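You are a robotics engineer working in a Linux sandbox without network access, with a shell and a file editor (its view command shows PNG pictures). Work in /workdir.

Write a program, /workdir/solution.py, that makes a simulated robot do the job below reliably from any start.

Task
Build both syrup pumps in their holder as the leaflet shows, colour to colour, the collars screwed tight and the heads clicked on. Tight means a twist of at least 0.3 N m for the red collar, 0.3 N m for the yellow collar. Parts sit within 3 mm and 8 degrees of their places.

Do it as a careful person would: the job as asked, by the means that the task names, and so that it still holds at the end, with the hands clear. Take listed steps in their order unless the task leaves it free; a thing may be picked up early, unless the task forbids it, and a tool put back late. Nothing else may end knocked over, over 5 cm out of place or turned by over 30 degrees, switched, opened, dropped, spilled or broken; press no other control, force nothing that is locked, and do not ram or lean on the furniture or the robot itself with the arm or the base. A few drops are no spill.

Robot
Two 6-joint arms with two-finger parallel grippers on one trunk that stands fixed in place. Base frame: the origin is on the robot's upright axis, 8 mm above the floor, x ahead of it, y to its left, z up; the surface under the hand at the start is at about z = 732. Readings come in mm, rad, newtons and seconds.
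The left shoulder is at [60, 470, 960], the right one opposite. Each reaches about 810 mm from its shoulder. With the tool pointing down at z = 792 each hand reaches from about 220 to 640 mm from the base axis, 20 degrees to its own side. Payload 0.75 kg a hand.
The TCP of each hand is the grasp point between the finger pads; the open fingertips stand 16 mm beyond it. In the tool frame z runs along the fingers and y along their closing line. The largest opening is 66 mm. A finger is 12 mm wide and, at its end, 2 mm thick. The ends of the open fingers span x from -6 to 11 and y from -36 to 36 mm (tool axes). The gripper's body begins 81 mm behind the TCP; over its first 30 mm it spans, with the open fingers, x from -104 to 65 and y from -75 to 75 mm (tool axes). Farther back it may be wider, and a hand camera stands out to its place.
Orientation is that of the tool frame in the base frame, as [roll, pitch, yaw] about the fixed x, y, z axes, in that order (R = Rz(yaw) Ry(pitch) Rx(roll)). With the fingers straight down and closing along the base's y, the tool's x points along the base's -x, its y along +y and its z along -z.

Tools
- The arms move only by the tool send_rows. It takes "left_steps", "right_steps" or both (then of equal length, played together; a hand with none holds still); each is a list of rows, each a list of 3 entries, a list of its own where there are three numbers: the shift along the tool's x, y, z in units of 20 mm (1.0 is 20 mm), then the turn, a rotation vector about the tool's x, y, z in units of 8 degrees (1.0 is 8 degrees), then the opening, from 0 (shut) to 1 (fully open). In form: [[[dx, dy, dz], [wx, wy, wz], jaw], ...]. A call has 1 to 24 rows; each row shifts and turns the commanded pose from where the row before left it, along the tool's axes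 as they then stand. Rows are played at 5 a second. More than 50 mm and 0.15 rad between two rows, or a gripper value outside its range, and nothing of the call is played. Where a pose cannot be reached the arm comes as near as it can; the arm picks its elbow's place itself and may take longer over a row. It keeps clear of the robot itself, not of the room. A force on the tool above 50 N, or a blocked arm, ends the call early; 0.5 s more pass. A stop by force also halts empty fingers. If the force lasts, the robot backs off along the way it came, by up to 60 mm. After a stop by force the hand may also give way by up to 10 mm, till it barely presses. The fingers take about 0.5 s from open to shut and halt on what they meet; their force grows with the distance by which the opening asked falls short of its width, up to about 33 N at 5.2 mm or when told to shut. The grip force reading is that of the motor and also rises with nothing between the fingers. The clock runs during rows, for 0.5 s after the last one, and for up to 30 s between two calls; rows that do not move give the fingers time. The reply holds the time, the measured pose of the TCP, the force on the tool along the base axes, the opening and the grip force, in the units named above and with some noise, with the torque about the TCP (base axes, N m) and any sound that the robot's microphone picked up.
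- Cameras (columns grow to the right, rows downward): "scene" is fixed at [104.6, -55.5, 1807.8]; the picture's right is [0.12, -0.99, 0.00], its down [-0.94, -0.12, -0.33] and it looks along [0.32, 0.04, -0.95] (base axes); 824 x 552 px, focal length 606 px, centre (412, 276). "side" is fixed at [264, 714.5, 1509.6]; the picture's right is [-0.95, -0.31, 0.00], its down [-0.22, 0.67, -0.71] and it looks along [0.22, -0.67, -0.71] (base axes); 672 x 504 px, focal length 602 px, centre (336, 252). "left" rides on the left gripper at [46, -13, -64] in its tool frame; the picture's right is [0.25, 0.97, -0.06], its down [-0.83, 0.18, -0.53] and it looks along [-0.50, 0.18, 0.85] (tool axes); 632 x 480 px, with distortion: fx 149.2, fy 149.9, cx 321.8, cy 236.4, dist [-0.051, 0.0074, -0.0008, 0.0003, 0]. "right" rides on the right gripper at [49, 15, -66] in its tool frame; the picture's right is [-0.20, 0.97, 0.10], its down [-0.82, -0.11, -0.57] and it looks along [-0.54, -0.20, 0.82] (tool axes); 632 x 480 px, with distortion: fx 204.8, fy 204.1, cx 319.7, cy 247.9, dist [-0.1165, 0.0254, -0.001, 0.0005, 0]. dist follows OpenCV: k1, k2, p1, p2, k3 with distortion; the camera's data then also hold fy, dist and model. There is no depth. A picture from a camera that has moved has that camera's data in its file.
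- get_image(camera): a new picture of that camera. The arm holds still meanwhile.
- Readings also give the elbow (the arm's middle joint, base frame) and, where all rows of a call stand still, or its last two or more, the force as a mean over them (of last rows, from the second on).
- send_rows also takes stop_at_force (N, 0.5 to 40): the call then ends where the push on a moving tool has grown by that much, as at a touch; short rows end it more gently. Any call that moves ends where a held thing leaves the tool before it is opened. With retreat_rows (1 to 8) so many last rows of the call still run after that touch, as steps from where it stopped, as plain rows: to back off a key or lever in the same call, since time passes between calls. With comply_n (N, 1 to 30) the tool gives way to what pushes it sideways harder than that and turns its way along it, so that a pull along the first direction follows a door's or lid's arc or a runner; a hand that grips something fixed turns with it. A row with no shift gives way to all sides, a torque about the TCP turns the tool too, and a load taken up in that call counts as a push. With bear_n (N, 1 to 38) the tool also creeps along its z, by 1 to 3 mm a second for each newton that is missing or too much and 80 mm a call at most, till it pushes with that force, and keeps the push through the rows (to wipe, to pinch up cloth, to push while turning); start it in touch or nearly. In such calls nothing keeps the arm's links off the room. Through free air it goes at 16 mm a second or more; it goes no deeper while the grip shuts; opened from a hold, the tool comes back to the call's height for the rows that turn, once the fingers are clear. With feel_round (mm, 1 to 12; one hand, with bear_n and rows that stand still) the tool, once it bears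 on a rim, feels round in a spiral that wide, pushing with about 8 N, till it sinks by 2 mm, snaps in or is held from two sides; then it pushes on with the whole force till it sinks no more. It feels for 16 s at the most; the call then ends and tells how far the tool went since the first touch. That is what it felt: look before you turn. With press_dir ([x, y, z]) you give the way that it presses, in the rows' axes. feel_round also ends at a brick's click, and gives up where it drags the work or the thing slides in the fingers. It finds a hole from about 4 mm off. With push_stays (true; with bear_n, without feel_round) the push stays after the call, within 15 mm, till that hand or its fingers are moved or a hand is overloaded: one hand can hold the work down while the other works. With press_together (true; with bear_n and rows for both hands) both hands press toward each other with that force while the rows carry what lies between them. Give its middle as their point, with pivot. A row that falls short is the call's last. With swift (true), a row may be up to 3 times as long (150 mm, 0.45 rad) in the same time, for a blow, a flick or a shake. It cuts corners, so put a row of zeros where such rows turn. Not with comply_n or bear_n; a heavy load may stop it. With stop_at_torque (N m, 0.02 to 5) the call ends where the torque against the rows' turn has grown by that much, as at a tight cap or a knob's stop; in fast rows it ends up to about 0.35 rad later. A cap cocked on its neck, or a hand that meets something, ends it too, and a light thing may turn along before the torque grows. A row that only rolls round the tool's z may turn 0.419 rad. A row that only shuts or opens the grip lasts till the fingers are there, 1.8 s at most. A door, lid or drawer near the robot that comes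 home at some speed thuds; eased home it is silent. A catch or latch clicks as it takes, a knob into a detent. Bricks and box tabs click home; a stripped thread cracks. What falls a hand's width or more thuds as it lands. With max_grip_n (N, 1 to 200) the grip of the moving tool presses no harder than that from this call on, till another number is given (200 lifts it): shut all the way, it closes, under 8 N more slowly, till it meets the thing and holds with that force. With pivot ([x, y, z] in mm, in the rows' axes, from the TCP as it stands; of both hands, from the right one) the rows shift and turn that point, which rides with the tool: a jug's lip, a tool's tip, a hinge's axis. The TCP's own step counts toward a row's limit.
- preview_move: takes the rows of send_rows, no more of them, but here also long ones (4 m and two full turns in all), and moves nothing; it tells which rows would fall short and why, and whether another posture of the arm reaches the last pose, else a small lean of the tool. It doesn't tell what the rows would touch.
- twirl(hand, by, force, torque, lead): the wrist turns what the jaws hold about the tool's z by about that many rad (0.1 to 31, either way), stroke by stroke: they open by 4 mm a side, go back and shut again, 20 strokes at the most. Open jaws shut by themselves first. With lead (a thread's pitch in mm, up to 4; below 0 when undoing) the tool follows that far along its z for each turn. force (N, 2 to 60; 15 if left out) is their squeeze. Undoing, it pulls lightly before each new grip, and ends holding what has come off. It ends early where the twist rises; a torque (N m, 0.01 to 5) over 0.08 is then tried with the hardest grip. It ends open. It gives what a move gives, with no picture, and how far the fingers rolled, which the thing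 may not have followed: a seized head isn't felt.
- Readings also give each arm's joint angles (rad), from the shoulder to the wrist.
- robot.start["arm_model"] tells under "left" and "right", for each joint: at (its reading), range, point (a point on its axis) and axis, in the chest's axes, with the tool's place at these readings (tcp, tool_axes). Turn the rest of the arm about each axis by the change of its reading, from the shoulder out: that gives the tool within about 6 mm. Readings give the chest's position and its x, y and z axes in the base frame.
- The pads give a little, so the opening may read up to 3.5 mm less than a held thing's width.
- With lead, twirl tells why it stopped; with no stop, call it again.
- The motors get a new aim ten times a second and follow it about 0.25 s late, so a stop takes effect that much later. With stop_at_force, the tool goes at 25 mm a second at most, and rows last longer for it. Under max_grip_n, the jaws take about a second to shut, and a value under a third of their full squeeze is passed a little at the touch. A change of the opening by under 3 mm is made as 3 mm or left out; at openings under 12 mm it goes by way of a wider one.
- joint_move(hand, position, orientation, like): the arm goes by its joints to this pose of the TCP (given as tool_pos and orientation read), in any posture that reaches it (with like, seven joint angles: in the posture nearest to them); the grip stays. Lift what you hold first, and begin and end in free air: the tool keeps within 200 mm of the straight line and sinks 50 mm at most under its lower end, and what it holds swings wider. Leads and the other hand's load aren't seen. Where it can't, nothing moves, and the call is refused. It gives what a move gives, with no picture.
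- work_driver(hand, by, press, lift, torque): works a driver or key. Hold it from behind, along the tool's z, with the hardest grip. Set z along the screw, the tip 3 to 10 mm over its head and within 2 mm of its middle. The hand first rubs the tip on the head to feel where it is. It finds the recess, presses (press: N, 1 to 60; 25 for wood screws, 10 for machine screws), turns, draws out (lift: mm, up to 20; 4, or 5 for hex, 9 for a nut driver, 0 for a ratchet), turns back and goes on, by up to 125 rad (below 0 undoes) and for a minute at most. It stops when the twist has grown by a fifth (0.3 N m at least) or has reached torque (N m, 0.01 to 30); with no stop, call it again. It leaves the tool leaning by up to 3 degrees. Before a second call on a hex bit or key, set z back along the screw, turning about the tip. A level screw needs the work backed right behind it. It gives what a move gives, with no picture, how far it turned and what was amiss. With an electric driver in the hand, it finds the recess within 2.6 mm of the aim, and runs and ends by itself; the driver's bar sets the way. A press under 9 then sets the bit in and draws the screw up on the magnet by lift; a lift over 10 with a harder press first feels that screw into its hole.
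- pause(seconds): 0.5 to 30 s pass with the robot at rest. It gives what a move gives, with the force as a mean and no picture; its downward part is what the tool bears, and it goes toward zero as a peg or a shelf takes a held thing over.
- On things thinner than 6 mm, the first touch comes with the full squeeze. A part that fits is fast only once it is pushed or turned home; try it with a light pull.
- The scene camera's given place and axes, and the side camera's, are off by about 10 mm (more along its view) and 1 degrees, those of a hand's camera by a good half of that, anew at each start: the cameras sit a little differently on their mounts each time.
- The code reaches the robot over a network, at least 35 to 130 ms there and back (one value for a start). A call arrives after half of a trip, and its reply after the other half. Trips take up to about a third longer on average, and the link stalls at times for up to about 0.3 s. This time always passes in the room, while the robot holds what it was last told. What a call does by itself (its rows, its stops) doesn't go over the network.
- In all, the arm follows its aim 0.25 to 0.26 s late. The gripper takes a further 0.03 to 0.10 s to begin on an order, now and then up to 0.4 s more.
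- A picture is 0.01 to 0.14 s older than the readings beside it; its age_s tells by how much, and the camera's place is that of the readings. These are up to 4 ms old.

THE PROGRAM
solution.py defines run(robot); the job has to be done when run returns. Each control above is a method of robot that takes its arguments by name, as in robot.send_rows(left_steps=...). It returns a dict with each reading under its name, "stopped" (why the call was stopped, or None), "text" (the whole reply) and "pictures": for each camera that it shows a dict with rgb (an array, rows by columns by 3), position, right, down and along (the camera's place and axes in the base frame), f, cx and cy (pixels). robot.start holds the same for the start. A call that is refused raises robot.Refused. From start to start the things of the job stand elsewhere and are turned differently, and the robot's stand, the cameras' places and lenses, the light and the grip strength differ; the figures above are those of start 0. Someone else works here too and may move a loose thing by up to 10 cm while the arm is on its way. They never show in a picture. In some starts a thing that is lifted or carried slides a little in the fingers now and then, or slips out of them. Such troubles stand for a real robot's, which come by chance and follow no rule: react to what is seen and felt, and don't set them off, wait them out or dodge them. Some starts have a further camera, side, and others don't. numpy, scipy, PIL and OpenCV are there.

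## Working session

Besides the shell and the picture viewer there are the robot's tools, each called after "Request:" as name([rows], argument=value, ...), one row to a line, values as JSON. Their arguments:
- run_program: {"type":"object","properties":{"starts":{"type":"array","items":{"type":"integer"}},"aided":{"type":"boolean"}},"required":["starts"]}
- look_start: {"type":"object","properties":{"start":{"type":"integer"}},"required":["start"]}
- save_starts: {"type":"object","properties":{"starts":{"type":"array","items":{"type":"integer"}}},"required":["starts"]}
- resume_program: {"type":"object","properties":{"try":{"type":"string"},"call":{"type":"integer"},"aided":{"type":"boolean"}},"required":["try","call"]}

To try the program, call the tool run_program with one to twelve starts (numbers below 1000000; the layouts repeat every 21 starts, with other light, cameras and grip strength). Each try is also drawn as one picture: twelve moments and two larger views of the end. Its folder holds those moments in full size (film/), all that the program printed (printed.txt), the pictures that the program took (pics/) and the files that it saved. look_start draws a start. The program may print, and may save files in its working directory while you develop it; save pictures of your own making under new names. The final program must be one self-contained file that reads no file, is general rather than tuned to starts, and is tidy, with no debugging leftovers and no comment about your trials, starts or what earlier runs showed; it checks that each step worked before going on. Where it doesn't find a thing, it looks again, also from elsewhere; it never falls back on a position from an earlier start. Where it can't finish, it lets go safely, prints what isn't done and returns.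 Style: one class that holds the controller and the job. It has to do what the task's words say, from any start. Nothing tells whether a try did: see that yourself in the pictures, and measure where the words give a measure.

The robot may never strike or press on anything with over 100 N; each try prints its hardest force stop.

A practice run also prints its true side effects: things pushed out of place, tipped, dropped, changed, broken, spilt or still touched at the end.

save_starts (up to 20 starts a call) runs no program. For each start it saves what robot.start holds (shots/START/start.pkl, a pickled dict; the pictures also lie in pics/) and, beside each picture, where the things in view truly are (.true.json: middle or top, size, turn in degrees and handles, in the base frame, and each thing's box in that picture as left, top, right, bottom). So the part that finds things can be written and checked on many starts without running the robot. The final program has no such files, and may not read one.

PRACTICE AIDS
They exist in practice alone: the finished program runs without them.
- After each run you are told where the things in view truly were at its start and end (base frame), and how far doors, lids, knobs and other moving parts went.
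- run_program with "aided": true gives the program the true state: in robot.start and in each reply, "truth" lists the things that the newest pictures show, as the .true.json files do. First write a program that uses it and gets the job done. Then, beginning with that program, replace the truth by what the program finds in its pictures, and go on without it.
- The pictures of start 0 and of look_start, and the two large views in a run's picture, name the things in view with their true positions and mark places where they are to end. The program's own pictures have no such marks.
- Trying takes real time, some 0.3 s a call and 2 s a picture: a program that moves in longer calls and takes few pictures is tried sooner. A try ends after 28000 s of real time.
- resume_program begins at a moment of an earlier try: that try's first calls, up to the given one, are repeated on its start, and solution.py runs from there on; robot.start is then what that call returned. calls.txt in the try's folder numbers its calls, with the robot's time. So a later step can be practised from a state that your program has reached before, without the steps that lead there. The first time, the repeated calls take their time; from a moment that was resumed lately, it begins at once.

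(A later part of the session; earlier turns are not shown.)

```bash
cd /workdir && sed -n 1,560p solution.py
```

```text
"""Builds two syrup pumps in their holder.

The parts are found by drawing models of them into the pictures.  One Kalman filter holds the
parts' poses together with the errors of the arms and cameras, so every picture also calibrates
the robot.  Poses are 4x4 matrices in mm, in the base's axes with z = 0 on the table top.
"""
import itertools
from collections import Counter, namedtuple
from contextlib import suppress
from functools import lru_cache
from types import SimpleNamespace as Record

import cv2
import numpy as np
from scipy.linalg import block_diag
from scipy.spatial import ConvexHull, cKDTree
from scipy.spatial.transform import Rotation

F32 = np.float32
X, Y, Z = np.eye(3)
norm = np.linalg.norm


# ---------------------------------------------------------------- poses

def shift(*vector):
    pose = np.eye(4)
    pose[:3, 3] = np.ravel(vector)
    return pose


def turn(axis, angle):
    """Rotation about axis 0, 1 or 2; an array of angles gives an array of poses."""
    pose = np.tile(np.eye(4), np.shape(angle) + (1, 1))
    a, b = (axis + 1) % 3, (axis + 2) % 3
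    pose[..., a, a] = pose[..., b, b] = np.cos(angle)
    pose[..., b, a] = np.sin(angle)
    pose[..., a, b] = -np.sin(angle)
    return pose


def twist(six):
    pose = shift(six[:3])
    pose[:3, :3] = cv2.Rodrigues(np.asarray(six[3:6], float))[0]
    return pose


def untwist(pose):
    return np.r_[pose[:3, 3], Rotation.from_matrix(pose[:3, :3]).as_rotvec()]


def inverse(pose):
    return np.linalg.inv(pose)


def apply(pose, points):
    points = np.asarray(points, float)
    if points.ndim == 1:
        return pose[..., :3, :3] @ points + pose[..., :3, 3]
    return points @ np.swapaxes(pose[..., :3, :3], -1, -2) + pose[..., None, :3, 3]


def adjoint(pose):
    """Carries a small twist from a frame into that frame's parent."""
    x, y, z = pose[:3, 3]
    out = np.zeros((6, 6))
    out[:3, :3] = out[3:, 3:] = pose[:3, :3]
    out[:3, 3:] = np.array([[0, -z, y], [z, 0, -x], [-y, x, 0]]) @ pose[:3, :3]
    return out


def between(start, end, shares):
    """Poses along the straight way from start to end."""
    step = untwist(inverse(start) @ end)
    return np.array([start @ twist(step * share) for share in shares])


def stations(start, end, step):
    """Poses from after start to end that are at most step apart, a turn counting as an arc."""
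    gap = untwist(inverse(start) @ end)
    count = int(max(norm(gap[:3]), 330 * norm(gap[3:])) / step) + 1
    return between(start, end, np.arange(1, count + 1) / count)


def yaw_of(pose):
    return np.arctan2(pose[1, 0] - pose[0, 1], pose[0, 0] + pose[1, 1])


def lies(pose):
    return abs(pose[2, 2]) < 0.5


def wrap(angle):
    return (angle + np.pi) % (2 * np.pi) - np.pi


def has_turned(before, after):
    return norm(untwist(inverse(before) @ after)[3:]) > 0.45


def corners(low, high):
    return np.array(list(itertools.product(*zip(low, high))), float)


# ---------------------------------------------------------------- arm kinematics

SHOULDERS = {'left': (60, 470, 960), 'right': (60, -470, 960)}
UPPER_ARM, FOREARM, WRIST_TO_TCP = (59.55, 0, 300), 300, 199.7
DOWN = turn(1, np.pi)
FLANGE = shift(WRIST_TO_TCP, 0, 0) @ turn(1, np.pi / 2)
JOINTS = [(np.eye(4), 2), (np.eye(4), 1), (shift(UPPER_ARM) @ turn(1, -np.pi / 2), 1),
          (shift(FOREARM, 0, 0), 0), (np.eye(4), 1), (np.eye(4), 0)]
JOINT_LOW = np.array([-2.0, -1.2, 0.4, -2.8, 0.14, -2.8])    # short of stops and singularities
JOINT_HIGH = np.array([2.0, 1.22, 2.8, 2.8, 2.08, 2.8])
STIFFNESS = np.array([43, 300, 400, 10, 37, 10.4]) * 1000    # N mm per rad
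JOINT_SETS = np.array(list(itertools.product((0, 1), repeat=6)))
JOG_COSTS = np.array([0.1, 1.1, 0.9, 0.1, 0.2, 0.05])        # how coarsely each joint steps
PAD = np.array([3.5, 0, 11])                                 # where the fingers hold, tool frame


def link_poses(joints):
    """The six links and the tool, from the shoulder, for one posture or an array of them."""
    poses = [np.eye(4)]
    for k, (offset, axis) in enumerate(JOINTS):
        poses.append(poses[-1] @ offset @ turn(axis, joints[..., k]))
    return poses[1:] + [poses[-1] @ FLANGE]


def solve_joints(tool):
    """Elbow-up joint angles for tool poses given from the shoulder."""
    x, y, z = np.moveaxis(apply(tool, -WRIST_TO_TCP * Z), -1, 0)
    upper, lean = norm(UPPER_ARM), np.arctan2(UPPER_ARM[0], UPPER_ARM[2])
    span = np.clip(np.sqrt(x * x + y * y + z * z), 50, upper + FOREARM - 0.01)
    waist = np.arctan2(y, x)
    shoulder = (np.arctan2(np.hypot(x, y), z) - lean
                - np.arccos((upper ** 2 + span ** 2 - FOREARM ** 2) / (2 * upper * span)))
    elbow = lean + np.arccos((span ** 2 - upper ** 2 - FOREARM ** 2) / (2 * upper * FOREARM))
    rest = turn(1, np.pi / 2 - shoulder - elbow) @ turn(2, -waist) @ tool @ inverse(FLANGE)
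    return np.stack([waist, shoulder, elbow, np.arctan2(rest[..., 1, 0], -rest[..., 2, 0]),
                     np.arccos(np.clip(rest[..., 0, 0], -1, 1)),
                     np.arctan2(rest[..., 0, 1], rest[..., 0, 2])], -1)


def jacobian(joints, point):
    """Shift of a point of the tool and turn of the tool for each joint, in the base's axes."""
    poses = link_poses(joints)
    spot = apply(poses[-1], point)
    return np.array([np.r_[np.cross(pose[:3, axis], spot - pose[:3, 3]), pose[:3, axis]]
                     for pose, (_, axis) in zip(poses, JOINTS)]).T


def sharpened(joints, tool, lever):
    """Rounded joint readings improved by a tool pose whose turns count as at this lever."""
    now, weights = link_poses(joints)[-1], np.repeat((1, lever), 3)
    rates = weights[:, None] * jacobian(joints, np.zeros(3))
    error = weights * np.r_[(tool - now)[:3, 3], untwist(tool @ inverse(now))[3:]]
    return joints + np.linalg.solve(rates.T @ rates + 100 ** 2 * np.eye(6), rates.T @ error)


def joint_lag(joints, way):
    """How far each soft joint trails its command, by weight and by friction against its way."""
    poses = link_poses(joints)
    masses = [(1, 0.8, 0.7 * np.array(UPPER_ARM)), (2, 0.85, 180 * X), (5, 0.7, 90 * X + 8 * Z)]
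    load = np.array([sum(np.cross(apply(poses[link], at) - poses[k][:3, 3], -0.00981 * kg * Z)
                         @ poses[k][:3, axis] for link, kg, at in masses if link >= k)
                     for k, (_, axis) in enumerate(JOINTS)])
    friction = np.array([1.6, 3.4 + 1.4 * abs(load[1]), 7.5, 2.4, 4.0, 2.0])
    return (friction * way - load * [0, 2.95, 1.8, 15, 5, 0]) / 1000


def paced(path, step):
    """Resamples a joint path into rows of at most step mm that start and end gently."""
    path = np.array(path)
    tools = link_poses(path)[-1]
    lengths = np.maximum.reduce([norm(np.diff(tools[:, :3, 3], axis=0), axis=1),
                                 230 * norm(np.diff(tools[:, :3, :3], axis=0), axis=(1, 2)),
                                 200 * abs(np.diff(path, axis=0)).max(1)])
    along = np.r_[0, np.cumsum(lengths + 1e-6)]
    for count in itertools.count(1):
        rows = np.arange(count)
        steps = np.minimum(np.minimum(5 + 9 * rows, 1.5 + 3.5 * rows[::-1] ** 1.6), step)
        if steps.sum() >= along[-1]:
            marks = np.cumsum(steps) / steps.sum() * along[-1]
            return list(np.array([np.interp(marks, along, angles) for angles in path.T]).T)


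def attitude(heading, tilt):
    """Tool pose about its pads: fingers down, leaning by tilt so that they point to heading."""
    return turn(2, heading) @ turn(1, -np.asarray(tilt)) @ DOWN @ shift(-PAD)


# ---------------------------------------------------------------- models of the things

PAINT = {'white': (200, 200, 195), 'milk': (185, 188, 178), 'red': (190, 35, 60),
         'yellow': (205, 170, 20), 'black': (42, 42, 46), 'hole': (20, 20, 20),
         'steel': (160, 164, 168), 'blue': (45, 90, 185), 'wood': (165, 125, 80),
         'grey': (150, 154, 154), 'robot': (38, 38, 40)}
TABLE_PAINT = np.array([83., 95, 107])
COLOURS = ('red', 'yellow')


def hull(points, paint, pose=np.eye(4)):
    points = apply(pose, points)
    planes = np.unique(ConvexHull(points).equations.round(4) + 0.0, axis=0)
    return Record(form='hull', planes=planes.astype(F32), pose=np.eye(4), points=points,
                  paint=paint)


def block(low, high, paint, pose=np.eye(4)):
    return hull(corners(low, high), paint, pose)


def tube(radius, bottom, top, paint, bore=0, pose=np.eye(4)):
    rim = [(1.08 * radius * np.cos(a), 1.08 * radius * np.sin(a), z)
           for a in np.arange(8) * np.pi / 4 for z in (bottom, top)]
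    return Record(form='tube', radius=radius, bore=bore, bottom=bottom, top=top, pose=pose,
                  points=apply(pose, rim), paint=paint)


def sphere(radius, paint):
    return Record(form='sphere', radius=radius, pose=shift(radius * Z), paint=paint,
                  points=tube(radius, 0, 2 * radius, paint).points)


def holder_solids(left_colour):
    solids = [block((-39.6, -94.1, 0), (39.6, 94.1, 3.6), 'grey'),
              block((-11.7, -116, 0), (11.7, 116, 2), 'grey')]
    for colour in COLOURS:
        y = 50 if colour == left_colour else -50
        solids += [block((26, -29.4, 3.6), (29.4, 29.4, 35), 'grey',
                         shift(y * Y) @ turn(2, k * np.pi / 2)) for k in range(4)]
        solids.append(block((-29.7, y - 26.7, 8.2), (-29.4, y + 26.7, 28.9), colour))
    return solids


@lru_cache(None)
def model(kind, colour=None):
    """The solids of a thing at its nominal size, standing on its origin."""
    if kind == 'holder':
        solids = holder_solids(colour)
    elif kind == 'leaflet':
        solids = [block((0, -210, z), (2, 210, z + 34), 'white', turn(1, 0.52))
                  for z in range(0, 306, 34)] + [block((0, -210, 0), (192, 210, 2), 'white')]
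    elif kind == 'rack':
        solids = [block((-115, -35, 0), (115, 35, 9.8), 'wood'),
                  tube(5.5, 10, 20.7, 'wood', 0, shift(85 * X)),
                  tube(5, 10, 18, 'wood', 0, shift(30 * X)),
                  tube(13, 10, 18, 'wood', 10, shift(-25 * X)),
                  tube(11, 10, 34, 'wood', 5, shift(-85 * X))]
    elif kind == 'bottle':
        shoulder = np.r_[corners((-25, -25, 73.1), (25, 25, 75.6)),
                         corners((-14, -14, 78), (14, 14, 78.4))]
        solids = [block((-25, -25, 0), (25, 25, 34.4), 'white'),
                  block((-25, -25, 34.4), (25, 25, 73.1), colour), hull(shoulder, 'white'),
                  tube(15.9, 76, 94, 'white', 12.7), tube(12.7, 76, 78.6, 'hole')]
    elif kind == 'barrel':
        solids = [tube(3.9, 0, 35.3, 'milk'), tube(11.7, 35.3, 86.2, 'milk', 9.8),
                  tube(15.5, 86.2, 88.2, 'milk', 9.8), tube(12, 88.2, 98, 'milk', 9.8),
                  hull(np.r_[tube(3.7, 29, 30, 'milk').points,
                             tube(11, 35.5, 36, 'milk').points], 'milk')]
    elif kind == 'ball':
        solids = [sphere(6, 'blue')]
    elif kind == 'spring':
        solids = [tube(8.2, 0, 29.5, 'steel', 6.8)]
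    elif kind == 'plunger':
        solids = [tube(8.4, 0, 12.4, 'black'), tube(4.9, 12.4, 42.3, 'black'),
                  tube(3.5, 42.3, 52, 'black')]
    elif kind == 'collar':
        solids = [tube(20.1, 0, 15, colour, 16.6), tube(20.1, 15, 17.3, colour, 12.8),
                  tube(15.5, 17.3, 28, colour, 12.8), tube(13, 25, 28, colour),
                  tube(5.2, 24.9, 28.1, 'hole')]
    elif kind == 'head':
        spout = shift(15.6 * Z) @ turn(1, -np.pi / 2)
        solids = [tube(10.5, 0, 13, colour), tube(14, 13, 20, colour), tube(12.4, 20, 22, colour),
                  tube(3.5, 10, 32.5, colour, 0, spout),
                  tube(3.5, 0, 9, colour, 0, spout @ shift(31.5 * Z) @ turn(1, -0.62))]
    elif kind == 'finger':
        solids = [hull(np.r_[corners((-1.5, 0, 15.7), (8.5, 1.7, 15.8)),
                             corners((-25.1, 6.5, -50), (21.5, 31, -49.9))] * (1, colour, 1),
                       'robot')]
    elif kind == 'knuckle':
        solids = [hull(np.r_[corners((-18, 4, -28), (18, 24, -27.9)),
                             corners((-27, 7, -80), (23, 34, -42)),
                             corners((-27, 7, -80), (29, 30, -53))] * (1, colour, 1), 'robot')]
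    elif kind == 'palm':
        solids = [block((-38, -75, -111), (38, 75, -78), 'robot'),
                  block((-115, -27, -150), (-30, 27, -103), 'robot'),
                  block((-38, -38, -235), (38, 38, -111), 'robot')]
    elif kind == 'camera':
        solids = [block((-28, -16, -38), (21, 16, -4), 'robot')]
    elif kind == 'forearm':
        solids = [block((-40, -42, -42), (FOREARM, 42, 42), 'robot')]
    else:
        raise ValueError(kind)
    points = np.vstack([solid.points for solid in solids])
    middle = (points.min(0) + points.max(0)) / 2
    return Record(solids=solids, middle=middle, radius=norm(points - middle, axis=1).max(),
                  box=corners(points.min(0), points.max(0)))


def chords(points, count):
    """Points along all straight lines between the given ones."""
    first, second = np.triu_indices(len(points), 1)
    share = np.linspace(0, 1, count)[:, None, None]
    return (points[first] * share + points[second] * (1 - share)).reshape(-1, 3)


@lru_cache(None)
def skin(kind, colour=None):
    """A thinned cloud of points over a model, its corners included."""
    shape = model(kind, colour)
    points = np.vstack([solid.points for solid in shape.solids]
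                       + [chords(solid.points, 25) for solid in shape.solids])
    cell = 3 if kind == 'finger' else np.clip(shape.radius / 4, 4, 30)
    keep = np.unique(np.round(points / cell), axis=0, return_index=True)[1]
    return points[np.union1d(keep, np.arange(len(shape.solids[0].points)))]


# ---------------------------------------------------------------- drawing and matching

FINE = 2                                                     # rays per pixel, each way
HUES = ('blue', 'red', 'yellow', 'wood', 'dark', 'pale', 'table')
TABLE, UNSEEN, EXPLAINED = 6, 7, 8                           # two indices, and a flag on one
OPPONENT = np.array([[1 / 3, 1 / 3, 1 / 3], [0.6, -0.6, 0], [0.3, 0.3, -0.6]])


def make_lens(picture):
    height, width = picture['rgb'].shape[:2]
    lens = Record(size=np.array([width, height]), dist=np.array(picture.get('dist', np.zeros(5))),
                  focal=np.array([picture['f'], picture.get('fy', picture['f'])]),
                  centre=np.array([picture['cx'], picture['cy']]) - 0.5)
    grid = np.stack(np.meshgrid(np.arange(width), np.arange(height)), -1).reshape(-1, 2)
    rays = unproject(lens, grid).reshape(height, width, 3).astype(F32)
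    lens.rays = cv2.resize(rays, None, fx=FINE, fy=FINE)
    lens.widest = 1.1 * (rays[..., :2] ** 2).sum(-1).max()
    return lens


def given_pose(picture):
    """The camera pose that a picture's data state."""
    left, _, right = np.linalg.svd(np.c_[picture['right'], picture['down'], picture['along']])
    pose = shift(picture['position'])
    pose[:3, :3] = left @ right
    return pose


def unproject(lens, pixels):
    flat = ((pixels - lens.centre) / lens.focal).reshape(-1, 1, 2)
    flat = cv2.undistortPointsIter(flat, np.eye(3), lens.dist, None, None, (1, 25, 0))[:, 0]
    return np.c_[flat, np.ones(len(flat))]


def project(lens, points):
    depth = np.maximum(points[..., 2], 0.01)
    x, y = points[..., 0] / depth, points[..., 1] / depth
    shrink = np.sqrt(lens.widest / np.maximum(x * x + y * y, lens.widest))
    x, y = x * shrink, y * shrink
    k1, k2, p1, p2, k3 = lens.dist
    r = x * x + y * y
    gain = 1 + r * (k1 + r * (k2 + r * k3))
    return np.stack([x * gain + 2 * p1 * x * y + p2 * (r + 2 * x * x),
                     y * gain + 2 * p2 * x * y + p1 * (r + 2 * y * y)],
                    -1) * lens.focal + lens.centre


def pixel_box(lens, points, margin):
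    """The pixels that a convex set of points in the camera's frame can cover."""
    if points[:, 2].max() < 3:
        return np.zeros(2, int), np.zeros(2, int)
    pixels = project(lens, chords(points, 7) if np.ptp(points, axis=0).max()
                     > 0.3 * points[:, 2].min() else points)
    return (np.clip(pixels.min(0) - margin, 0, lens.size).astype(int),
            np.clip(pixels.max(0) + margin + 1, 0, lens.size).astype(int))


def sample(image, pixels):
    return cv2.remap(image, pixels.astype(F32), None, cv2.INTER_LINEAR,
                     borderMode=cv2.BORDER_REPLICATE)


def ground_spots(lens, camera, stride):
    """Where the rays through a picture's pixels meet the plane of the table top."""
    rays = lens.rays[::stride * FINE, ::stride * FINE] @ camera[:3, :3].T
    return camera[:2, 3] + rays[..., :2] * camera[2, 3] / np.maximum(-rays[..., 2:], 1e-3)


def develop(rgb, lens, camera):
    """A picture in opponent colours at a standard brightness, and the table's colour in it."""
    few = rgb[::4, ::4].reshape(-1, 3) + 1.0
    on_table = (abs(ground_spots(lens, camera, 4) - (550, 0)) < (320, 600)).all(-1).ravel()
    few = few[on_table] if on_table.sum() > 100 else few
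    few = few[few[:, 2] >= 0.5 * np.percentile(few[:, 2], 70)]
    blueness = few[:, 2] / few[:, 0]
    table = np.median(few[blueness >= np.percentile(blueness, 85) - 0.08], 0)
    gain = 95 / table.mean()
    return cv2.GaussianBlur(cv2.transform(rgb * F32(gain), OPPONENT), (0, 0), 0.6), table * gain


def classify(image, table):
    """The index in HUES of each pixel, judged against the table's colour."""
    rgb = np.maximum(cv2.transform(image, inverse(OPPONENT * table)), 0)
    red, green, blue = cv2.split(np.log(rgb + 0.1))
    warm, pink, light = red - blue, red - green, (red + green + blue) / 3
    return np.argmax([warm < -0.17, (pink > 0.35) & (pink > 0.65 * warm),
                      (warm > 0.5) & (pink < 0.33 * warm), warm > 0.5,
                      light < np.where(warm > 0.04, -0.4, -0.7), warm > 0.12, warm <= 0.12],
                     0).astype(np.uint8)


def tint(image):
    """A picture with its shading played down: bright steel stands out only by its greyness."""
    light = image[..., :1] + 15
    return np.dstack([35 * np.log(light), 330 * image[..., 1:] / light])


def gradients(image):
    return np.dstack([cv2.Sobel(image, -1, 1, 0, scale=1 / 8),
                      cv2.Sobel(image, -1, 0, 1, scale=1 / 8)])


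def cast_hull(solid, eye, rays, up):
    near = np.zeros(rays.shape[:2], F32)
    far, facing = near + np.inf, near.copy()
    for plane in solid.planes:
        slope, gap = rays @ plane[:3], -(eye @ plane[:3] + plane[3])
        depth = gap / slope
        depth[~(depth > 0)] = np.inf
        if gap < 0:
            facing[depth > near] = plane[:3] @ up
            np.maximum(near, depth, out=near)
        else:
            np.minimum(far, depth, out=far)
    near[(near >= far) | (near == 0)] = np.inf
    return near, facing


def cast_sphere(solid, eye, rays, up):
    a, b = (rays * rays).sum(-1), rays @ eye
    depth = (-b - np.sqrt(b * b - a * (eye @ eye - solid.radius ** 2))) / a
    return np.where(depth > 0, depth, np.inf), (eye @ up + depth * (rays @ up)) / solid.radius


def cast_tube(solid, eye, rays, up):
    x, y, z = cv2.split(rays)
    flat = x * x + y * y + F32(1e-12)
    closest, miss = -(x * eye[0] + y * eye[1]) / flat, (x * eye[1] - y * eye[0]) ** 2 / flat

    def wall(radius, side):
        depth = closest + side * np.sqrt((F32(radius ** 2) - miss) / flat)
        height = eye[2] + depth * z
        return np.where((height >= solid.bottom) & (height <= solid.top) & (depth > 0),
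                        depth, np.inf)

    near = wall(solid.radius, -1)
    facing = ((eye[0] + near * x) * up[0] + (eye[1] + near * y) * up[1]) / F32(solid.radius)
    if not solid.bottom <= eye[2] <= solid.top:
        level, side = (solid.top, 1) if eye[2] > solid.top else (solid.bottom, -1)
        depth = (F32(level) - eye[2]) / z
        square = miss + flat * (depth - closest) ** 2
        hit = (square <= solid.radius ** 2) & (square >= solid.bore ** 2) & (depth > 0)
        near[hit], facing[hit] = depth[hit], side * up[2]
    if solid.bore:
        depth = wall(solid.bore, 1)
        hit = depth < near
        near[hit], facing[hit] = depth[hit], -1
    return near, facing


def shade(rgb, mask, brightness):
    """Darkens a part of a drawing as far as the picture shows it to lie in shadow."""
    def coarse(image):
        return cv2.resize(F32(image), brightness.shape[::-1], interpolation=cv2.INTER_AREA)

    inside = cv2.erode(coarse(mask), np.ones((3, 3)))
    seen, drawn = (cv2.GaussianBlur(inside * image, (0, 0), 7) + 0.1
                   for image in (brightness, coarse(rgb).mean(2)))
    rgb[mask] *= cv2.resize(np.clip(seen / drawn, 0.3, 1), mask.shape[::-1])[mask, None]


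def draw(view, items, up, low, high):
    """Ray-casts items (model, pose from the camera, size, shaded) over a box of pixels."""
    rays = view.lens.rays[FINE * low[1]:FINE * high[1], FINE * low[0]:FINE * high[0]]
    depth = np.full(rays.shape[:2], np.inf, F32)
    owner = np.full(rays.shape[:2], -1, np.int8)
    rgb = np.empty(rays.shape, F32)
    rgb[:] = TABLE_PAINT
    casters = {'hull': cast_hull, 'sphere': cast_sphere, 'tube': cast_tube}

    def window(points):
        start, end = (np.clip(pixel_box(view.lens, points, 2), low, high) - low) * FINE
        return np.s_[start[1]:end[1], start[0]:end[0]] if (end > start).all() else None

    for index, (shape, pose, size, _) in enumerate(items):
        if len(shape.solids) > 1 and window(apply(pose, size * shape.box)) is None:
            continue
        for solid in shape.solids:
            part = window(apply(pose, size * solid.points))
            if part is None:
                continue
            axes = pose[:3, :3] @ solid.pose[:3, :3]
            eye = -apply(pose, size * solid.pose[:3, 3]) @ axes / size
            with np.errstate(all='ignore'):
                near, facing = casters[solid.form](solid, eye.astype(F32),
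                                                   cv2.transform(rays[part], axes.T / size),
                                                   (up @ axes).astype(F32))
            hit = near < depth[part]
            depth[part][hit], owner[part][hit] = near[hit], index
            rgb[part][hit] = np.outer(0.72 + 0.28 * facing[hit], F32(PAINT[solid.paint]))
    for index in np.flatnonzero([shaded for *_, shaded in items]):
        shade(rgb, owner == index, view.images[0][low[1]:high[1], low[0]:high[0], 0])
    image = cv2.transform(cv2.resize(rgb, tuple(high - low), interpolation=cv2.INTER_AREA),
                          OPPONENT * view.table / TABLE_PAINT)
    image = cv2.GaussianBlur(image, (0, 0), 0.9)
    return Record(low=low, depth=depth, owner=owner, rgb=rgb, images=(image, tint(image)))


def outlines(lens, drawing, modes):
    """For the first items of a drawing, points on their unhidden edges (or None).

    An item's mode tells whether it is matched in the plain picture (0) or in the tinted one (1).
    """
    depth, owner, rgb = drawing.depth, drawing.owner, drawing.rgb
    height, width = depth.shape
    found = []
    for dy, dx in ((0, 1), (1, 0)):
        step = cv2.transform(cv2.absdiff(rgb[dy:, dx:], rgb[:height - dy, :width - dx]),
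                             np.ones((1, 3)))
        y, x = np.nonzero(step > 25)
        behind = depth[y, x] > depth[y + dy, x + dx]
        shade = ((owner[y, x] == owner[y + dy, x + dx])
                 & (step[y, x] < 0.7 * (rgb[y, x] + rgb[y + dy, x + dx]).sum(1) / 2))
        found.append(np.c_[x + dx * behind, y + dy * behind, x + dx / 2, y + dy / 2, shade])
    found = np.random.default_rng(0).permutation(np.vstack(found))
    found = found[((found[:, :2] > 6 * FINE)
                   & (found[:, :2] < np.array([width, height]) - 7 * FINE)).all(1)]
    columns, rows = found[:, :2].astype(int).T
    slopes = {mode: gradients(drawing.images[mode]) for mode in set(modes)}
    result = []
    for index, mode in enumerate(modes):
        mine = np.flatnonzero(owner[rows, columns] == index)
        x, y = columns[mine], rows[mine]
        free = np.ones(len(mine), bool)
        for dx, dy in itertools.product((-3 * FINE, 0, 3 * FINE), repeat=2):
            other = owner[y + dy, x + dx]
            free &= (other == index) | (depth[y + dy, x + dx] > depth[y, x] - 3)
        chosen = mine[free][:240]
        if len(chosen) < 16:
            result.append(None)
            continue
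        pixels = (found[chosen, 2:4] + 0.5) / FINE - 0.5
        gx, gy = np.split(sample(slopes[mode], pixels[None])[0], 2, axis=1)
        angle = 0.5 * np.arctan2(2 * (gx * gy).sum(1), (gx * gx - gy * gy).sum(1))
        pixels = pixels + drawing.low
        result.append(Record(
            pixels=pixels, normals=np.c_[np.cos(angle), np.sin(angle)], slopes=np.c_[gx, gy],
            points=unproject(lens, pixels) * depth[rows[chosen], columns[chosen], None],
            trust=1 - 0.75 * found[chosen, 4], length=free.sum() / FINE / 1.27, mode=mode))
    return result
```

```bash
cd /workdir && sed -n 561,1130p solution.py
```

```text
def likely_shifts(image, outline, radius):
    """The few shifts at which an outline fits a picture best, each with its score."""
    spots = np.round(outline.pixels[:110]).astype(int)
    low, high = spots.min(0) - radius, spots.max(0) + radius + 1
    field = gradients(sample(image, np.dstack(np.meshgrid(*map(np.arange, low, high)))))
    field /= np.sqrt((field * field).sum(2, keepdims=True) + 16)
    strength = norm(outline.slopes[:110], axis=1) + 1e-6
    weights = np.minimum(strength, 12) * outline.trust[:110]
    span = 2 * radius + 1
    score = sum(field[y:y + span, x:x + span] @ (slope * weight) for (x, y), slope, weight
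                in zip(spots - low - radius, outline.slopes, weights / weights.sum() / strength))
    y, x = np.nonzero((score >= cv2.dilate(score, np.ones((5, 5)))) & (score > 0.2))
    return [(np.array([x[k], y[k]]) - radius, score[y[k], x[k]])
            for k in np.argsort(-score[y, x])[:4]]


def agreeing_shifts(options, spread, worths):
    """Chooses at most one shift for each outline so that they suit their joint covariance."""
    pairs = [(k, offset, worths[k] * (score - 0.2))
             for k, shifts in enumerate(options) for offset, score in shifts]
    best_total, best = 0, {}
    for seed in sorted(pairs, key=lambda pair: -pair[2])[:6]:
        mean, cover, chosen, total, left = np.zeros(len(spread)), spread, {}, 0, [seed]
        while left:
            gains = []
            for k, offset, worth in left:
                own = slice(2 * k, 2 * k + 2)
                distance = (offset - mean[own]) @ np.linalg.solve(cover[own, own],
                                                                  offset - mean[own])
                gains.append(worth - distance / 2 if distance < 20 else -1)
            if max(gains) <= 0:
                break
            k, offset, _ = left[np.argmax(gains)]
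            own = slice(2 * k, 2 * k + 2)
            gain = cover[:, own] @ inverse(cover[own, own])
            mean, cover = mean + gain @ (offset - mean[own]), cover - gain @ cover[own]
            chosen[k], total = offset, total + max(gains)
            left = [pair for pair in pairs if pair[0] not in chosen]
        if total > best_total:
            best_total, best = total, chosen
    return best


def edge_offsets(image, drawing, outline, offset, reach):
    """How far along its normal each drawn edge point is seen, and how alike it looks there."""
    half, steps = 5, int(2 * reach)
    along = outline.normals[:, None, ::-1] * (-1, 1)

    def profile(source, pixels, extent):
        line = (pixels[:, None] + (np.arange(-extent, extent + 2)[:, None] - 0.5) / 2
                * outline.normals[:, None])
        return np.diff(sum(sample(source, line + k * along) for k in (-1, 0, 1)), axis=1) / 1.5

    drawn = profile(drawing.images[outline.mode], outline.pixels - drawing.low, half)
    seen = np.lib.stride_tricks.sliding_window_view(
        profile(image, outline.pixels + offset, half + steps), 2 * half + 1, axis=1)
    taper = np.hanning(2 * half + 3)[1:-1].astype(F32) / (half + 1)
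    energy = np.einsum('njc,j->n', drawn * drawn, taper)[:, None] + 1e-6
    alike = (np.einsum('njc,nkcj->nk', drawn * taper[:, None], seen)
             / np.sqrt(energy * (np.einsum('nkcj,j->nk', seen * seen, taper) + 4 + energy / 20)))
    before, here, after = alike[:, :-2], alike[:, 1:-1], alike[:, 2:]
    places = np.arange(1 - steps, steps)
    peaks = np.where((here >= before) & (here >= after), here, 0)
    best = np.arange(len(alike)), np.argmax(peaks - 0.1 * (places / steps) ** 2, 1)
    fraction = (before - after)[best] / np.minimum(2 * (before + after - 2 * here)[best], -1e-6)
    quality = np.clip((peaks[best] - 0.4) / 0.4, 0, 1)
    return ((places[best[1]] + np.clip(fraction, -1, 1)) / 2 + outline.normals @ offset, quality,
            np.minimum(np.sqrt(energy[:, 0]) / 8, 1) * outline.trust)


def pixel_rates(lens, points, directions, origin):
    """How pixels move along directions as a thing shifts, turns and grows before the camera."""
    here = project(lens, points)
    rates = np.stack([((project(lens, points + 0.01 * axis) - here) * directions).sum(1) * 100
                      for axis in (X, Y, Z)], 1)
    return np.c_[rates, np.cross(points, rates), ((points - origin) * rates).sum(1)]


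# ---------------------------------------------------------------- the job

ORDER = ('bottle', 'barrel', 'ball', 'spring', 'plunger', 'collar', 'head')
SCALED = ORDER + ('holder', 'rack')
DROPPED_IN = ('ball', 'spring')                              # these fall down the barrel
# force: how hard a part is held.  period: the turn after which it is the same again.
# on, seat: what it rests on, and how high up.  lead: the level on it that must hit the opening.
# drop: how far above its seat it is let go, or pressed from.
# leeway: how far it may be off to the side, too high and tilted there.
Part = namedtuple('Part', 'force period on seat lead drop leeway', defaults=[(4, 4.5, 0.15)])
PARTS = {'bottle': Part(200, 90, 'holder', 4, 0, 0),
         'barrel': Part(200, 10, 'bottle', 7.8, 33, 11),
         'ball': Part(7, 10, 'barrel', 35.4, 0, 65.5, (4, 7.5, np.pi)),
         'spring': Part(8, 10, 'barrel', 49.8, 0, 39, (6, 6.5, 0.3)),
         'plunger': Part(20, 10, 'barrel', 80, 0, 0, (5, 10, 0.2)),
         'collar': Part(200, 10, 'bottle', 82.2, 25, 5.8),
         'head': Part(200, 360, 'plunger', 42.3, 0, 5.8)}
HEADINGS, TILTS = np.radians(np.arange(0, 360, 10)), np.radians(np.arange(-180, 180, 5))[:, None]
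ON_FACES = np.where(abs(np.sin(2 * HEADINGS)) < 0.1, 0, np.inf)
OFF_SPOUT = np.where(abs(np.sin(HEADINGS)) < 0.9, 4 * np.sin(HEADINGS) ** 6, np.inf)
# level, width: where the pads hold a part.  offset: theirs from there, in the tool's axes.
# slope: how steep their closing line may be.  tilts: how the fingers may lean on the part.
# cost: by heading.  A part is mounted by its first grip; the others only serve to fetch it.
Grip = namedtuple('Grip', 'level width offset slope tilts cost')
GRIPS = {'bottle': (Grip(88, 32, 0, 0.55, (0, 60), 0), Grip(88, 32, 0, 0.55, (60, 135), 3),
                    Grip(40, 50, 0, 0.55, (45, 135), 3 + ON_FACES),
                    Grip(15, 50, 0, 0.55, (45, 180), 4 + ON_FACES)),
         'barrel': (Grip(87.2, 31, 3 * Z, 0.55, (0, 180), 0), Grip(50, 24, 0, 0.55, (45, 135), 3),
                    Grip(10, 8, 0, 0.4, (45, 180), 5)),
         'ball': (Grip(6, 12, 0, 0.1, (0, 180), 0), Grip(6, 12, 3 * X, 0.1, (0, 40), 3),
                  Grip(6, 12, -3 * X, 0.1, (0, 40), 3)),
         'spring': (Grip(22, 17, 0, 0.4, (0, 100), 0), Grip(29, 17, 0, 0.4, (0, 45), 3),
                    Grip(8, 17, 0, 0.4, (80, 180), 1)),
         'plunger': (Grip(37, 10, 0, 0.4, (0, 135), 0), Grip(50, 7, 0, 0.4, (0, 135), 3),
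                     Grip(6, 17, 0, 0.4, (45, 180), 2)),
         'collar': (Grip(10, 41, 0, 0.55, (0, 180), 0), Grip(16, 41, 0, 0.55, (0, 45), 2),
                    Grip(27, 31, 0, 0.55, (0, 100), 4)),
         'head': (Grip(15, 28, 0, 0.55, (0, 180), OFF_SPOUT),
                  Grip(20, 28, 0, 0.55, (0, 60), 3 + OFF_SPOUT),
                  Grip(2, 21, 0, 0.55, (100, 180), 3))}
# hue (None: its colour), cuts: what gives a thing away, and at which levels of it.
# yaws: the turns worth trying when it stands.  fallen: the pitches and rolls at which it can lie.
Looks = namedtuple('Looks', 'hue cuts yaws fallen', defaults=[(0,), ()])
LOOKS = {'holder': Looks('pale', (1.8,), range(-20, 21, 5)),
         'rack': Looks('wood', (9,), range(0, 360, 6)),
         'leaflet': Looks('pale', (1,), range(-30, 31, 3)),
         'bottle': Looks(None, (50,), range(0, 90, 18), [(90, 0)]),
         'collar': Looks(None, (14,), fallen=[(90, 0), (180, 0)]),
         'head': Looks(None, (15,), range(0, 360, 15), [(90, 110), (90, -110), (180, 0)]),
         'barrel': Looks('pale', (50, 20, 80), fallen=[(86, 0)]),
         'plunger': Looks('dark', (22, 9, 38), fallen=[(95, 0)]),
         'ball': Looks('blue', (6,)),
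         'spring': Looks('pale', (10, 22), fallen=[(90, 0)])}
TABLE_HEIGHT = 738                                           # roughly; the cameras tell the rest
GRID_CELL = 3                                                # the grid on which things are sought
GRID = np.dstack(np.meshgrid(np.arange(180, 940, GRID_CELL), np.arange(-750, 800, GRID_CELL)))
ARM_PLAY = np.repeat((0.35, 0.0012), 3)                      # what the encoders can't resolve
FINGERTIPS = corners((-1.5, -6, 16), (8.5, 6, 16))
# The ways in which a held thing may have slid and swung in the fingers.
SLIDES = [shift(PAD + depth * Z) @ turn(1, angle) @ shift(-PAD)
          for depth in (3, 7) for angle in (-0.17, 0, 0.17)]
WRIGGLES = (0, 0, 0.06, -0.06, 0)                            # turns that free a part that sticks
HOVER, JAW_ROOM = 55, 12                                     # room over a grasp, and in the jaws
PUSH = 35                                                    # how far a cornered part is pushed
TIGHT, FREE_TWIST = 0.3, 0.2                                 # N m: asked for, and friction at most
SPOUT, SPOUT_LEEWAY = np.linspace((-20, 0, 15.6), (-36, 0, 13.5), 6), np.radians(5)
SEEN = 0.2                                                   # the least score of a thing in sight
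AWKWARD, STOPOVER_COST = -9, 5                               # on the scale of the poses' merits
TABLE_SPOTS = np.array([(x, y) for y in (-500, -300, -90, 90, 300, 500) for x in (350, 520, 670)])
# x, y, z, heading and tilt of the left hand for a first look round; the right one mirrors it.
SURVEY = [(500, 300, 230, 10, 30), (480, 480, 230, 70, 0), (400, 400, 260, 0, 15),
          (450, 250, 230, -90, 0), (400, 250, 240, -160, -25), (400, 60, 220, -100, 15),
          (440, 100, 230, -40, 35), (330, 150, 220, 10, -5)]
# The height map for planning, and the margins by which it is widened.
MAP_CORNER, MAP_CELL, MAP_SIZE = np.array([0, -900]), 2, np.array([550, 950])
MARGINS = np.array([0, 2, 4, 6, 10, 16, 24, 32])
PLATFORM = corners((-50, -640, 0), (185, 640, 105))          # what the arms stand on


def fill(image, cells, value):
    cv2.fillConvexPoly(image, cv2.convexHull(np.round(cells).astype(np.int32)), value)


def footprint_filter(clouds):
    """A filter that answers to the ground that these clouds cover, against a border round it."""
    half = int(abs(np.vstack(clouds)[:, :2]).max() / GRID_CELL) + 6
    inside = np.zeros((2 * half + 1,) * 2, F32)
    for cloud in clouds:
        fill(inside, cloud[:, :2] / GRID_CELL + half, 1)
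    border = cv2.dilate(inside, np.ones((9, 9))) - cv2.dilate(inside, np.ones((3, 3)))
    return inside / inside.sum() - 0.7 * border / border.sum()


def room_around(relief, points):
    """The widest margin at which a whole cloud of points stays above a height map."""
    cells = np.clip((points[..., :2] - MAP_CORNER) / MAP_CELL + 0.5, 0, MAP_SIZE - 1).astype(int)
    above = (relief[cells[..., 1], cells[..., 0]] < points[..., 2:]).all(-2)
    return np.r_[-20, MARGINS][above.sum(-1)]


class PumpBuilder:
    """The controller and the job."""

    def __init__(self, robot):
        self.robot = robot
        self.clicked = False                                 # the held head has snapped on
        self.knocks = 0                                      # moves that ended against something
        self.mishaps = []                                    # the tool poses at setbacks
        self.scale = 1.0                                     # the parts' size against the models
        self.cover = np.array([[0.05 ** 2]])                 # covariance of the scale and the nodes
        self.nodes = []
        # A thing is either known or missing.  arm: what holds it.  pump: what it is fitted to.
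        # doubt: how many views in a row lacked it.  sought: how often it was looked for in vain.
        self.things = []
        self.missing = [
            self.add_node(np.eye(4), np.zeros(6), kind=kind,
                          colour=colour if looks.hue is None or kind == 'holder' else None,
                          arm=None, pump=None, tight=False, doubt=0, sought=0)
            for kind, looks in LOOKS.items()
            for colour in COLOURS[:1 if kind in ('holder', 'leaflet') else 2]]
        self.table = None
        self.lenses = {}
        self.mounts = {}
        self.stand = self.add_node(shift(-TABLE_HEIGHT * Z), [0, 0, 9, 0, 0, 0])
        self.arms = {hand: self.make_arm(hand) for hand in SHOULDERS}
        self.take_readings(robot.start)
        for name in ('scene', *SHOULDERS):
            picture = (robot.start['pictures'].get(name)
                       or robot.get_image(camera=name)['pictures'][name])
            self.lenses[name] = make_lens(picture)
            if name in self.arms:
                pose, spread = inverse(self.arms[name].read) @ given_pose(picture), (5, 0.01)
            else:
                pose, spread = given_pose(picture), (11, 0.018)
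            self.mounts[name] = self.add_node(pose, np.repeat(spread, 3), given=pose)

    def make_arm(self, hand):
        errors = [self.add_node(np.eye(4), np.r_[[5 if k == 0 else 0.6] * 3,
                                                 0.003 + 0.04 * np.eye(3)[axis]])
                  for k, (_, axis) in enumerate(JOINTS)]
        return Record(hand=hand, side=np.sign(SHOULDERS[hand][1]), errors=errors,
                      command=None, aim=None, trim=np.zeros(6), way=np.zeros(6),
                      held=None, grip=None, opening=66)

    def take_readings(self, reply):
        self.reply = reply
        for hand, arm in self.arms.items():
            if arm.held and arm.held.kind == 'head':
                self.clicked |= 'snap' in reply['text'].partition('heard')[2]
            arm.read = shift(reply[f'{hand}_tool_pos'])
            arm.read[:3, :3] = Rotation.from_euler('xyz', reply[f'{hand}_orientation']).as_matrix()
            angles = np.delete(reply[f'{hand}_joint angles'], 2)
            angles[[0, 3, 5]] *= -arm.side
            arm.joints = sharpened(angles, inverse(shift(SHOULDERS[hand])) @ arm.read, 150)
            arm.width = reply[f'{hand}_grip_width']
            arm.force = np.array(reply[f'{hand}_contact_force'])
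            arm.torque = np.array(reply[f'{hand}_wrist_torque'])

    # ------------------------------------------------------------ the filter

    def add_node(self, pose, spread, **fields):
        """A pose that the filter estimates; its error is a twist in its own frame."""
        count = len(self.cover)
        self.cover = np.pad(self.cover, (0, 6))
        node = Record(slot=slice(count, count + 6), pose=pose, **fields)
        self.cover[node.slot, node.slot] = np.diag(np.square(spread))
        self.nodes.append(node)
        return node

    def put(self, thing, pose, shifts, turns):
        """Starts a thing's estimate afresh."""
        thing.pose = pose
        self.cover[thing.slot] = self.cover[:, thing.slot] = 0
        self.loosen([thing], shifts, turns)
< truncated lines 253-291 >
        """Where the tool truly is at these joint readings, or at the present ones."""
        return self.follow(self.arm_chain(arm, joints))[0]

    def pose_of(self, thing):
        return thing.pose if thing.arm is None else self.tool(thing.arm) @ thing.pose

    def hand_over(self, thing, arm):
        """From now on the thing rides with this arm, or with none."""
        pose, rates = self.follow(self.arm_chain(thing.arm) + [thing])
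        parent, parent_rates = self.follow(self.arm_chain(arm))
        change = np.eye(len(self.cover))
        change[thing.slot] = adjoint(inverse(pose)) @ (rates - parent_rates)
        self.cover = change @ self.cover @ change.T
        if thing.arm:
            thing.arm.held = None
        thing.pose, thing.arm = inverse(parent) @ pose, arm
        if arm:
            arm.held = thing

    def nudge(self, step):
        self.scale *= 1 + step[0]
        for node in self.nodes:
            node.pose = node.pose @ twist(step[node.slot])

    # ------------------------------------------------------------ looking

    def snap(self, camera):
        picture = self.robot.get_image(camera=camera)['pictures'][camera]
        if camera in self.arms:
            tool = given_pose(picture) @ inverse(self.mounts[camera].given)
            self.arms[camera].joints = sharpened(self.arms[camera].joints,
                                                 inverse(shift(SHOULDERS[camera])) @ tool, 1500)
        view = Record(camera=camera, lens=self.lenses[camera], shaded=None,
                      joints={hand: arm.joints for hand, arm in self.arms.items()},
                      widths={hand: arm.width for hand, arm in self.arms.items()})
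        image, view.table = develop(picture['rgb'], view.lens, self.camera_pose(view))
        view.images, view.hues = (image, tint(image)), classify(image, view.table)
        return view

    def camera_pose(self, view):
        return self.follow(self.camera_chain(view))[0]

    def camera_chain(self, view):
        arm = self.arms.get(view.camera)
        carrier = self.arm_chain(arm, view.joints[arm.hand]) if arm else [self.stand]
        return carrier + [self.mounts[view.camera]]

    def hand_pieces(self, arm, width):
        """(kind, side, pose in the tool's frame) of the pieces of a hand."""
        return [(kind, side, shift(side * width / 2 * Y))
                for kind in ('finger', 'knuckle') for side in (1, -1)] + [
            ('palm', None, np.eye(4)), ('camera', None, shift(self.mounts[arm.hand].pose[:3, 3]))]

    def robot_pieces(self, view):
        pieces = []
        for hand, arm in self.arms.items():
            links = link_poses(view.joints[hand])
            listed = self.hand_pieces(arm, view.widths[hand])
            listed.append(('forearm', None, inverse(links[-1]) @ links[2]))
            pieces += [Record(slot=(hand, kind, side), kind=kind, colour=side, pose=pose, arm=arm)
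                       for kind, side, pose in listed[:4 if hand == view.camera else None]]
        return pieces

    def sight(self, view, wanted, whole=False):
        """Draws what a view should show; gives the drawing and the wanted things' outlines."""
        camera, camera_rates = self.follow(self.camera_chain(view))
        to_camera = inverse(camera)
        carriers = {hand: self.follow(self.arm_chain(arm, view.joints[hand]))
                    for hand, arm in self.arms.items()}
        others = [thing for thing in self.things + self.robot_pieces(view)
                  if all(thing.slot != one.slot for one in wanted)]
        items = [(model(thing.kind, thing.colour),
                  to_camera @ (carriers[thing.arm.hand][0] if thing.arm else np.eye(4))
                  @ thing.pose, self.size_of(thing), thing is view.shaded)
                 for thing in wanted + others]
        boxes = np.array([pixel_box(view.lens, apply(pose, size * shape.box), 10)
                          for shape, pose, size, _ in items[:len(wanted)]]
                         + [((0, 0), view.lens.size * whole)])
        boxes = boxes[(boxes[:, 1] - boxes[:, 0]).min(1) > 14]
        if not len(boxes):
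            return None, []
        drawing = draw(view, items, camera[2, :3], boxes[:, 0].min(0), boxes[:, 1].max(0))
        seen = []
        modes = [int(thing.kind == 'spring') for thing in wanted]
        for index, outline in enumerate(outlines(view.lens, drawing, modes)):
            if outline is None or outline.length < 14:
                continue
            thing = wanted[index]
            carrier, rates = carriers[thing.arm.hand] if thing.arm else self.follow([])
            if isinstance(thing.slot, slice):
                rates = rates + self.follow([carrier, thing])[1]
            grows = np.eye(1, len(self.cover)) * (thing.kind in SCALED)
            outline.rates = np.r_[adjoint(to_camera) @ (rates - camera_rates), grows]
            outline.play = np.zeros((7, 12))
            for k, (hand, arm) in enumerate(self.arms.items()):
                share = (thing.arm is arm) - (view.camera == hand)
                outline.play[:6, 6 * k:6 * k + 6] = (adjoint(to_camera @ carriers[hand][0])
                                                     * ARM_PLAY * share)
            outline.thing, outline.index, outline.origin = thing, index, items[index][1][:3, 3]
            outline.drawing = drawing
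            outline.zoom = view.lens.focal[0] / outline.points[:, 2].mean()
            seen.append(outline)
        return drawing, seen

    def size_of(self, thing):
        return self.scale if thing.kind in SCALED else getattr(thing, 'size', 1)

    def expected_spread(self, seen):
        rates = np.vstack([outline.rates for outline in seen])
        play = np.vstack([outline.play for outline in seen])
        return rates, rates @ self.cover @ rates.T + play @ play.T

    def coarse_shifts(self, view, seen):
        """The shift of each outline in the picture, as far as they agree with each other."""
        rates = block_diag(*[pixel_rates(view.lens, np.tile(outline.points.mean(0), (2, 1)),
                                         np.eye(2), outline.origin) for outline in seen])
        spread = rates @ self.expected_spread(seen)[1] @ rates.T
        widths = np.sqrt(np.diag(spread).reshape(-1, 2).max(1))
        spread += np.diag(np.repeat(1 + np.minimum(0.2 * widths, 2), 2) ** 2)
        options = [likely_shifts(view.images[outline.mode], outline, int(min(3 * width + 4, 64)))
                   for outline, width in zip(seen, widths)]
        return agreeing_shifts(options, spread,
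                               [np.clip(outline.length / 4, 15, 40) for outline in seen])

    def absorb(self, view, wanted):
        """Fits the state to a view.  Gives the outlines in sight, each with its score (0 to 1)."""
        drawing, seen = self.sight(view, wanted)
        shifts = self.coarse_shifts(view, seen) if seen else {}
        results = {outline.index: outline for outline in seen}
        for outline in seen:
            outline.score = 0
        offsets = {seen[k].index: offset for k, offset in shifts.items()}
        total, shrink = np.zeros(len(self.cover)), 0
        for reach in (4, 3, 3, 2.5, 2.5, 2.5):
            seen = [outline for outline in seen if outline.index in offsets]
            if not seen:
                self.nudge(-total)
                return list(results.values())
            for outline in seen:
                outline.offsets, outline.quality, outline.strength = edge_offsets(
                    view.images[outline.mode], drawing, outline, offsets[outline.index],
                    reach * np.clip(outline.zoom, 1, 3 if reach > 3 else 1.5))
                outline.guess = outline.normals @ offsets[outline.index]
                results[outline.index] = outline
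            estimate, shrink, moved = self.fit_edges(view, seen, total)
            self.nudge(estimate - total)
            total = estimate
            if moved < 1.2:
                break
            offsets = {outline.index: np.zeros(2) for outline in seen}
            drawing, seen = self.sight(view, wanted)
        self.cover -= (shrink + shrink.T) / 2
        matched = [outline for outline in results.values() if outline.score]
        unmatched = [outline.thing for outline in results.values() if not outline.score]
        if matched and unmatched and reach < 4:
            return matched + self.absorb(view, unmatched)
        return list(results.values())

    def fit_edges(self, view, seen, total):
        """One robust Kalman step: the state's change, its covariance's, and the pixels moved."""
        rates, spread = self.expected_spread(seen)
        so_far = (rates @ total).reshape(-1, 7)
        for outline in seen:
            outward = ((outline.pixels - outline.pixels.mean(0)) * outline.normals).sum(1)
            outline.rows = pixel_rates(view.lens, outline.points, outline.normals, outline.origin)
            outline.noise = np.hypot(0.45, 0.35 * outline.zoom)
            outline.biases = outline.noise * np.c_[0.35 * outline.normals, 0.6 * np.sign(outward)]
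            outline.misfit = outline.offsets - outline.guess
        for softness in (4, 2.5, 1.6, 1.3):
            blocks, pulls = [], []
            for outline, done in zip(seen, so_far):
                weights = (outline.quality * outline.strength / outline.noise ** 2
                           / (1 + (outline.misfit / softness / outline.noise) ** 2) ** 2
                           * min(outline.length / 4, 60) / len(outline.pixels))
                if softness < 2:
                    weights = weights * np.clip((outline.score - 0.2) / 0.25, 0, 1) ** 2
                weighted = outline.biases.T * weights
                outline.unbias = outline.biases @ np.linalg.solve(
                    weighted @ outline.biases + np.eye(3), weighted)
                weighted = (outline.rows - outline.unbias @ outline.rows).T * weights
                blocks.append(weighted @ outline.rows)
                pulls.append(weighted @ (outline.offsets + outline.rows @ done))
            information = block_diag(*blocks)
            blend = inverse(np.eye(len(spread)) + information @ spread)
            pull = blend @ np.concatenate(pulls)
            moved = 0
            for outline, change in zip(seen, (spread @ pull).reshape(-1, 7) - so_far):
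                left = outline.offsets - outline.rows @ change
                outline.misfit = left - outline.unbias @ left
                outline.score = np.average(
                    outline.quality * np.exp(-0.5 * (left / (2 * outline.noise)) ** 2),
                    weights=outline.strength)
                moved = max(moved, np.percentile(abs(outline.rows @ change), 90))
        gain = self.cover @ rates.T
        return gain @ pull, gain @ blend @ information @ gain.T, moved


    # ------------------------------------------------------------ finding

    def calibrate(self, views):
        """Fits a hand's first views.  They can lock on wrongly, so each gets a turn to lead."""
        mean = Record(**vars(views[0]))                      # here only the fingers stay sharp
        mean.images = np.mean([view.images for view in views], 0)
        self.absorb(mean, self.fingers(mean))
        start, best_score, best = self.remember(), -1, None
        for lead in range(len(views)):
            self.recall(start)
            scores = [outline.score for view in views[lead:] + views[:lead]
                      for outline in self.absorb(view, self.landmarks() + self.fingers(view))
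                      if outline.thing.kind != 'finger']
            if sum(scores) / (len(scores) + 1) > best_score:
                best_score, best = sum(scores) / (len(scores) + 1), self.remember()
            if best_score > 0.62:
                break
        self.recall(best)

    def landmarks(self):
        return [thing for thing in self.things if thing.kind != 'leaflet'
                and not (thing.pump and thing.kind in DROPPED_IN)]

    def fingers(self, view):
        return [piece for piece in self.robot_pieces(view)
                if piece.kind == 'finger' and piece.arm.hand == view.camera]

    def forget(self, thing):
        if thing.arm:
            self.hand_over(thing, None)
        thing.pump, thing.doubt, thing.sought = None, 0, 0
        self.things.remove(thing)
        self.missing = sorted(self.missing + [thing], key=lambda one: one.slot.start)

    def search(self, views, things, needed=0.27):
        """Looks for missing things in the parts of these views that nothing known explains."""
        for view in views:
            cells = (ground_spots(view.lens, self.camera_pose(view), 1) - GRID[0, 0]) / GRID_CELL
            beyond = cv2.remap(self.table, F32(cells), None, cv2.INTER_NEAREST) == 0
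            view.hues %= EXPLAINED
            view.hues[beyond & (view.hues != TABLE)] += EXPLAINED
            self.explain(view, self.sight(view, [], whole=True)[0])
        for thing in things:
            self.things.append(thing)
            (self.missing if self.find(thing, views, needed) else self.things).remove(thing)

    def explain(self, view, drawing):
        if drawing is not None:
            drawn, seen = self.hues_of(view, drawing)
            for hue in range(TABLE):
                near = cv2.dilate(np.uint8(drawn == hue), np.ones((7, 7)))
                seen[(seen == hue) & (near > 0)] += EXPLAINED

    def hues_of(self, view, drawing):
        (x, y), (height, width) = drawing.low, drawing.images[0].shape[:2]
        return classify(drawing.images[0], view.table), view.hues[y:y + height, x:x + width]

    def likeness(self, view, outline):
        """The share of a thing's drawn pixels that are seen in their hue."""
        drawn, seen = self.hues_of(view, outline.drawing)
        own = outline.drawing.owner[::FINE, ::FINE] == outline.index
        glaring = (drawn == HUES.index('yellow')) & (seen == HUES.index('wood'))
        alike = (drawn == seen) + 0.6 * ((drawn + EXPLAINED == seen) | glaring)
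        return alike[own].sum() / max(own.sum(), 1)

    def find(self, thing, views, needed):
        """Tries the likely poses of a thing, and keeps the one that the views bear out best."""
        start, best_score, best = self.remember(), needed, None
        for pose in self.likely_poses(thing, views) + self.open_seats(thing):
            if thing.kind == 'leaflet':
                self.size_up(thing, pose, views)
                return 1
            if best_score > 0.6 and norm((pose - best[0])[:2, 3]) > 60:
                continue
            handicap = 0.06 * (pose[2, 2] < 0.5) + 0.15 * (pose[2, 3] > 60)
            score = self.try_pose(thing, pose, views, best_score + handicap) - handicap
            if score > best_score and self.stands_out(thing, views):
                best_score, best = score, (pose, self.remember())
            self.recall(start)
        if best is None:
            return 0
        self.recall(best[1])
```

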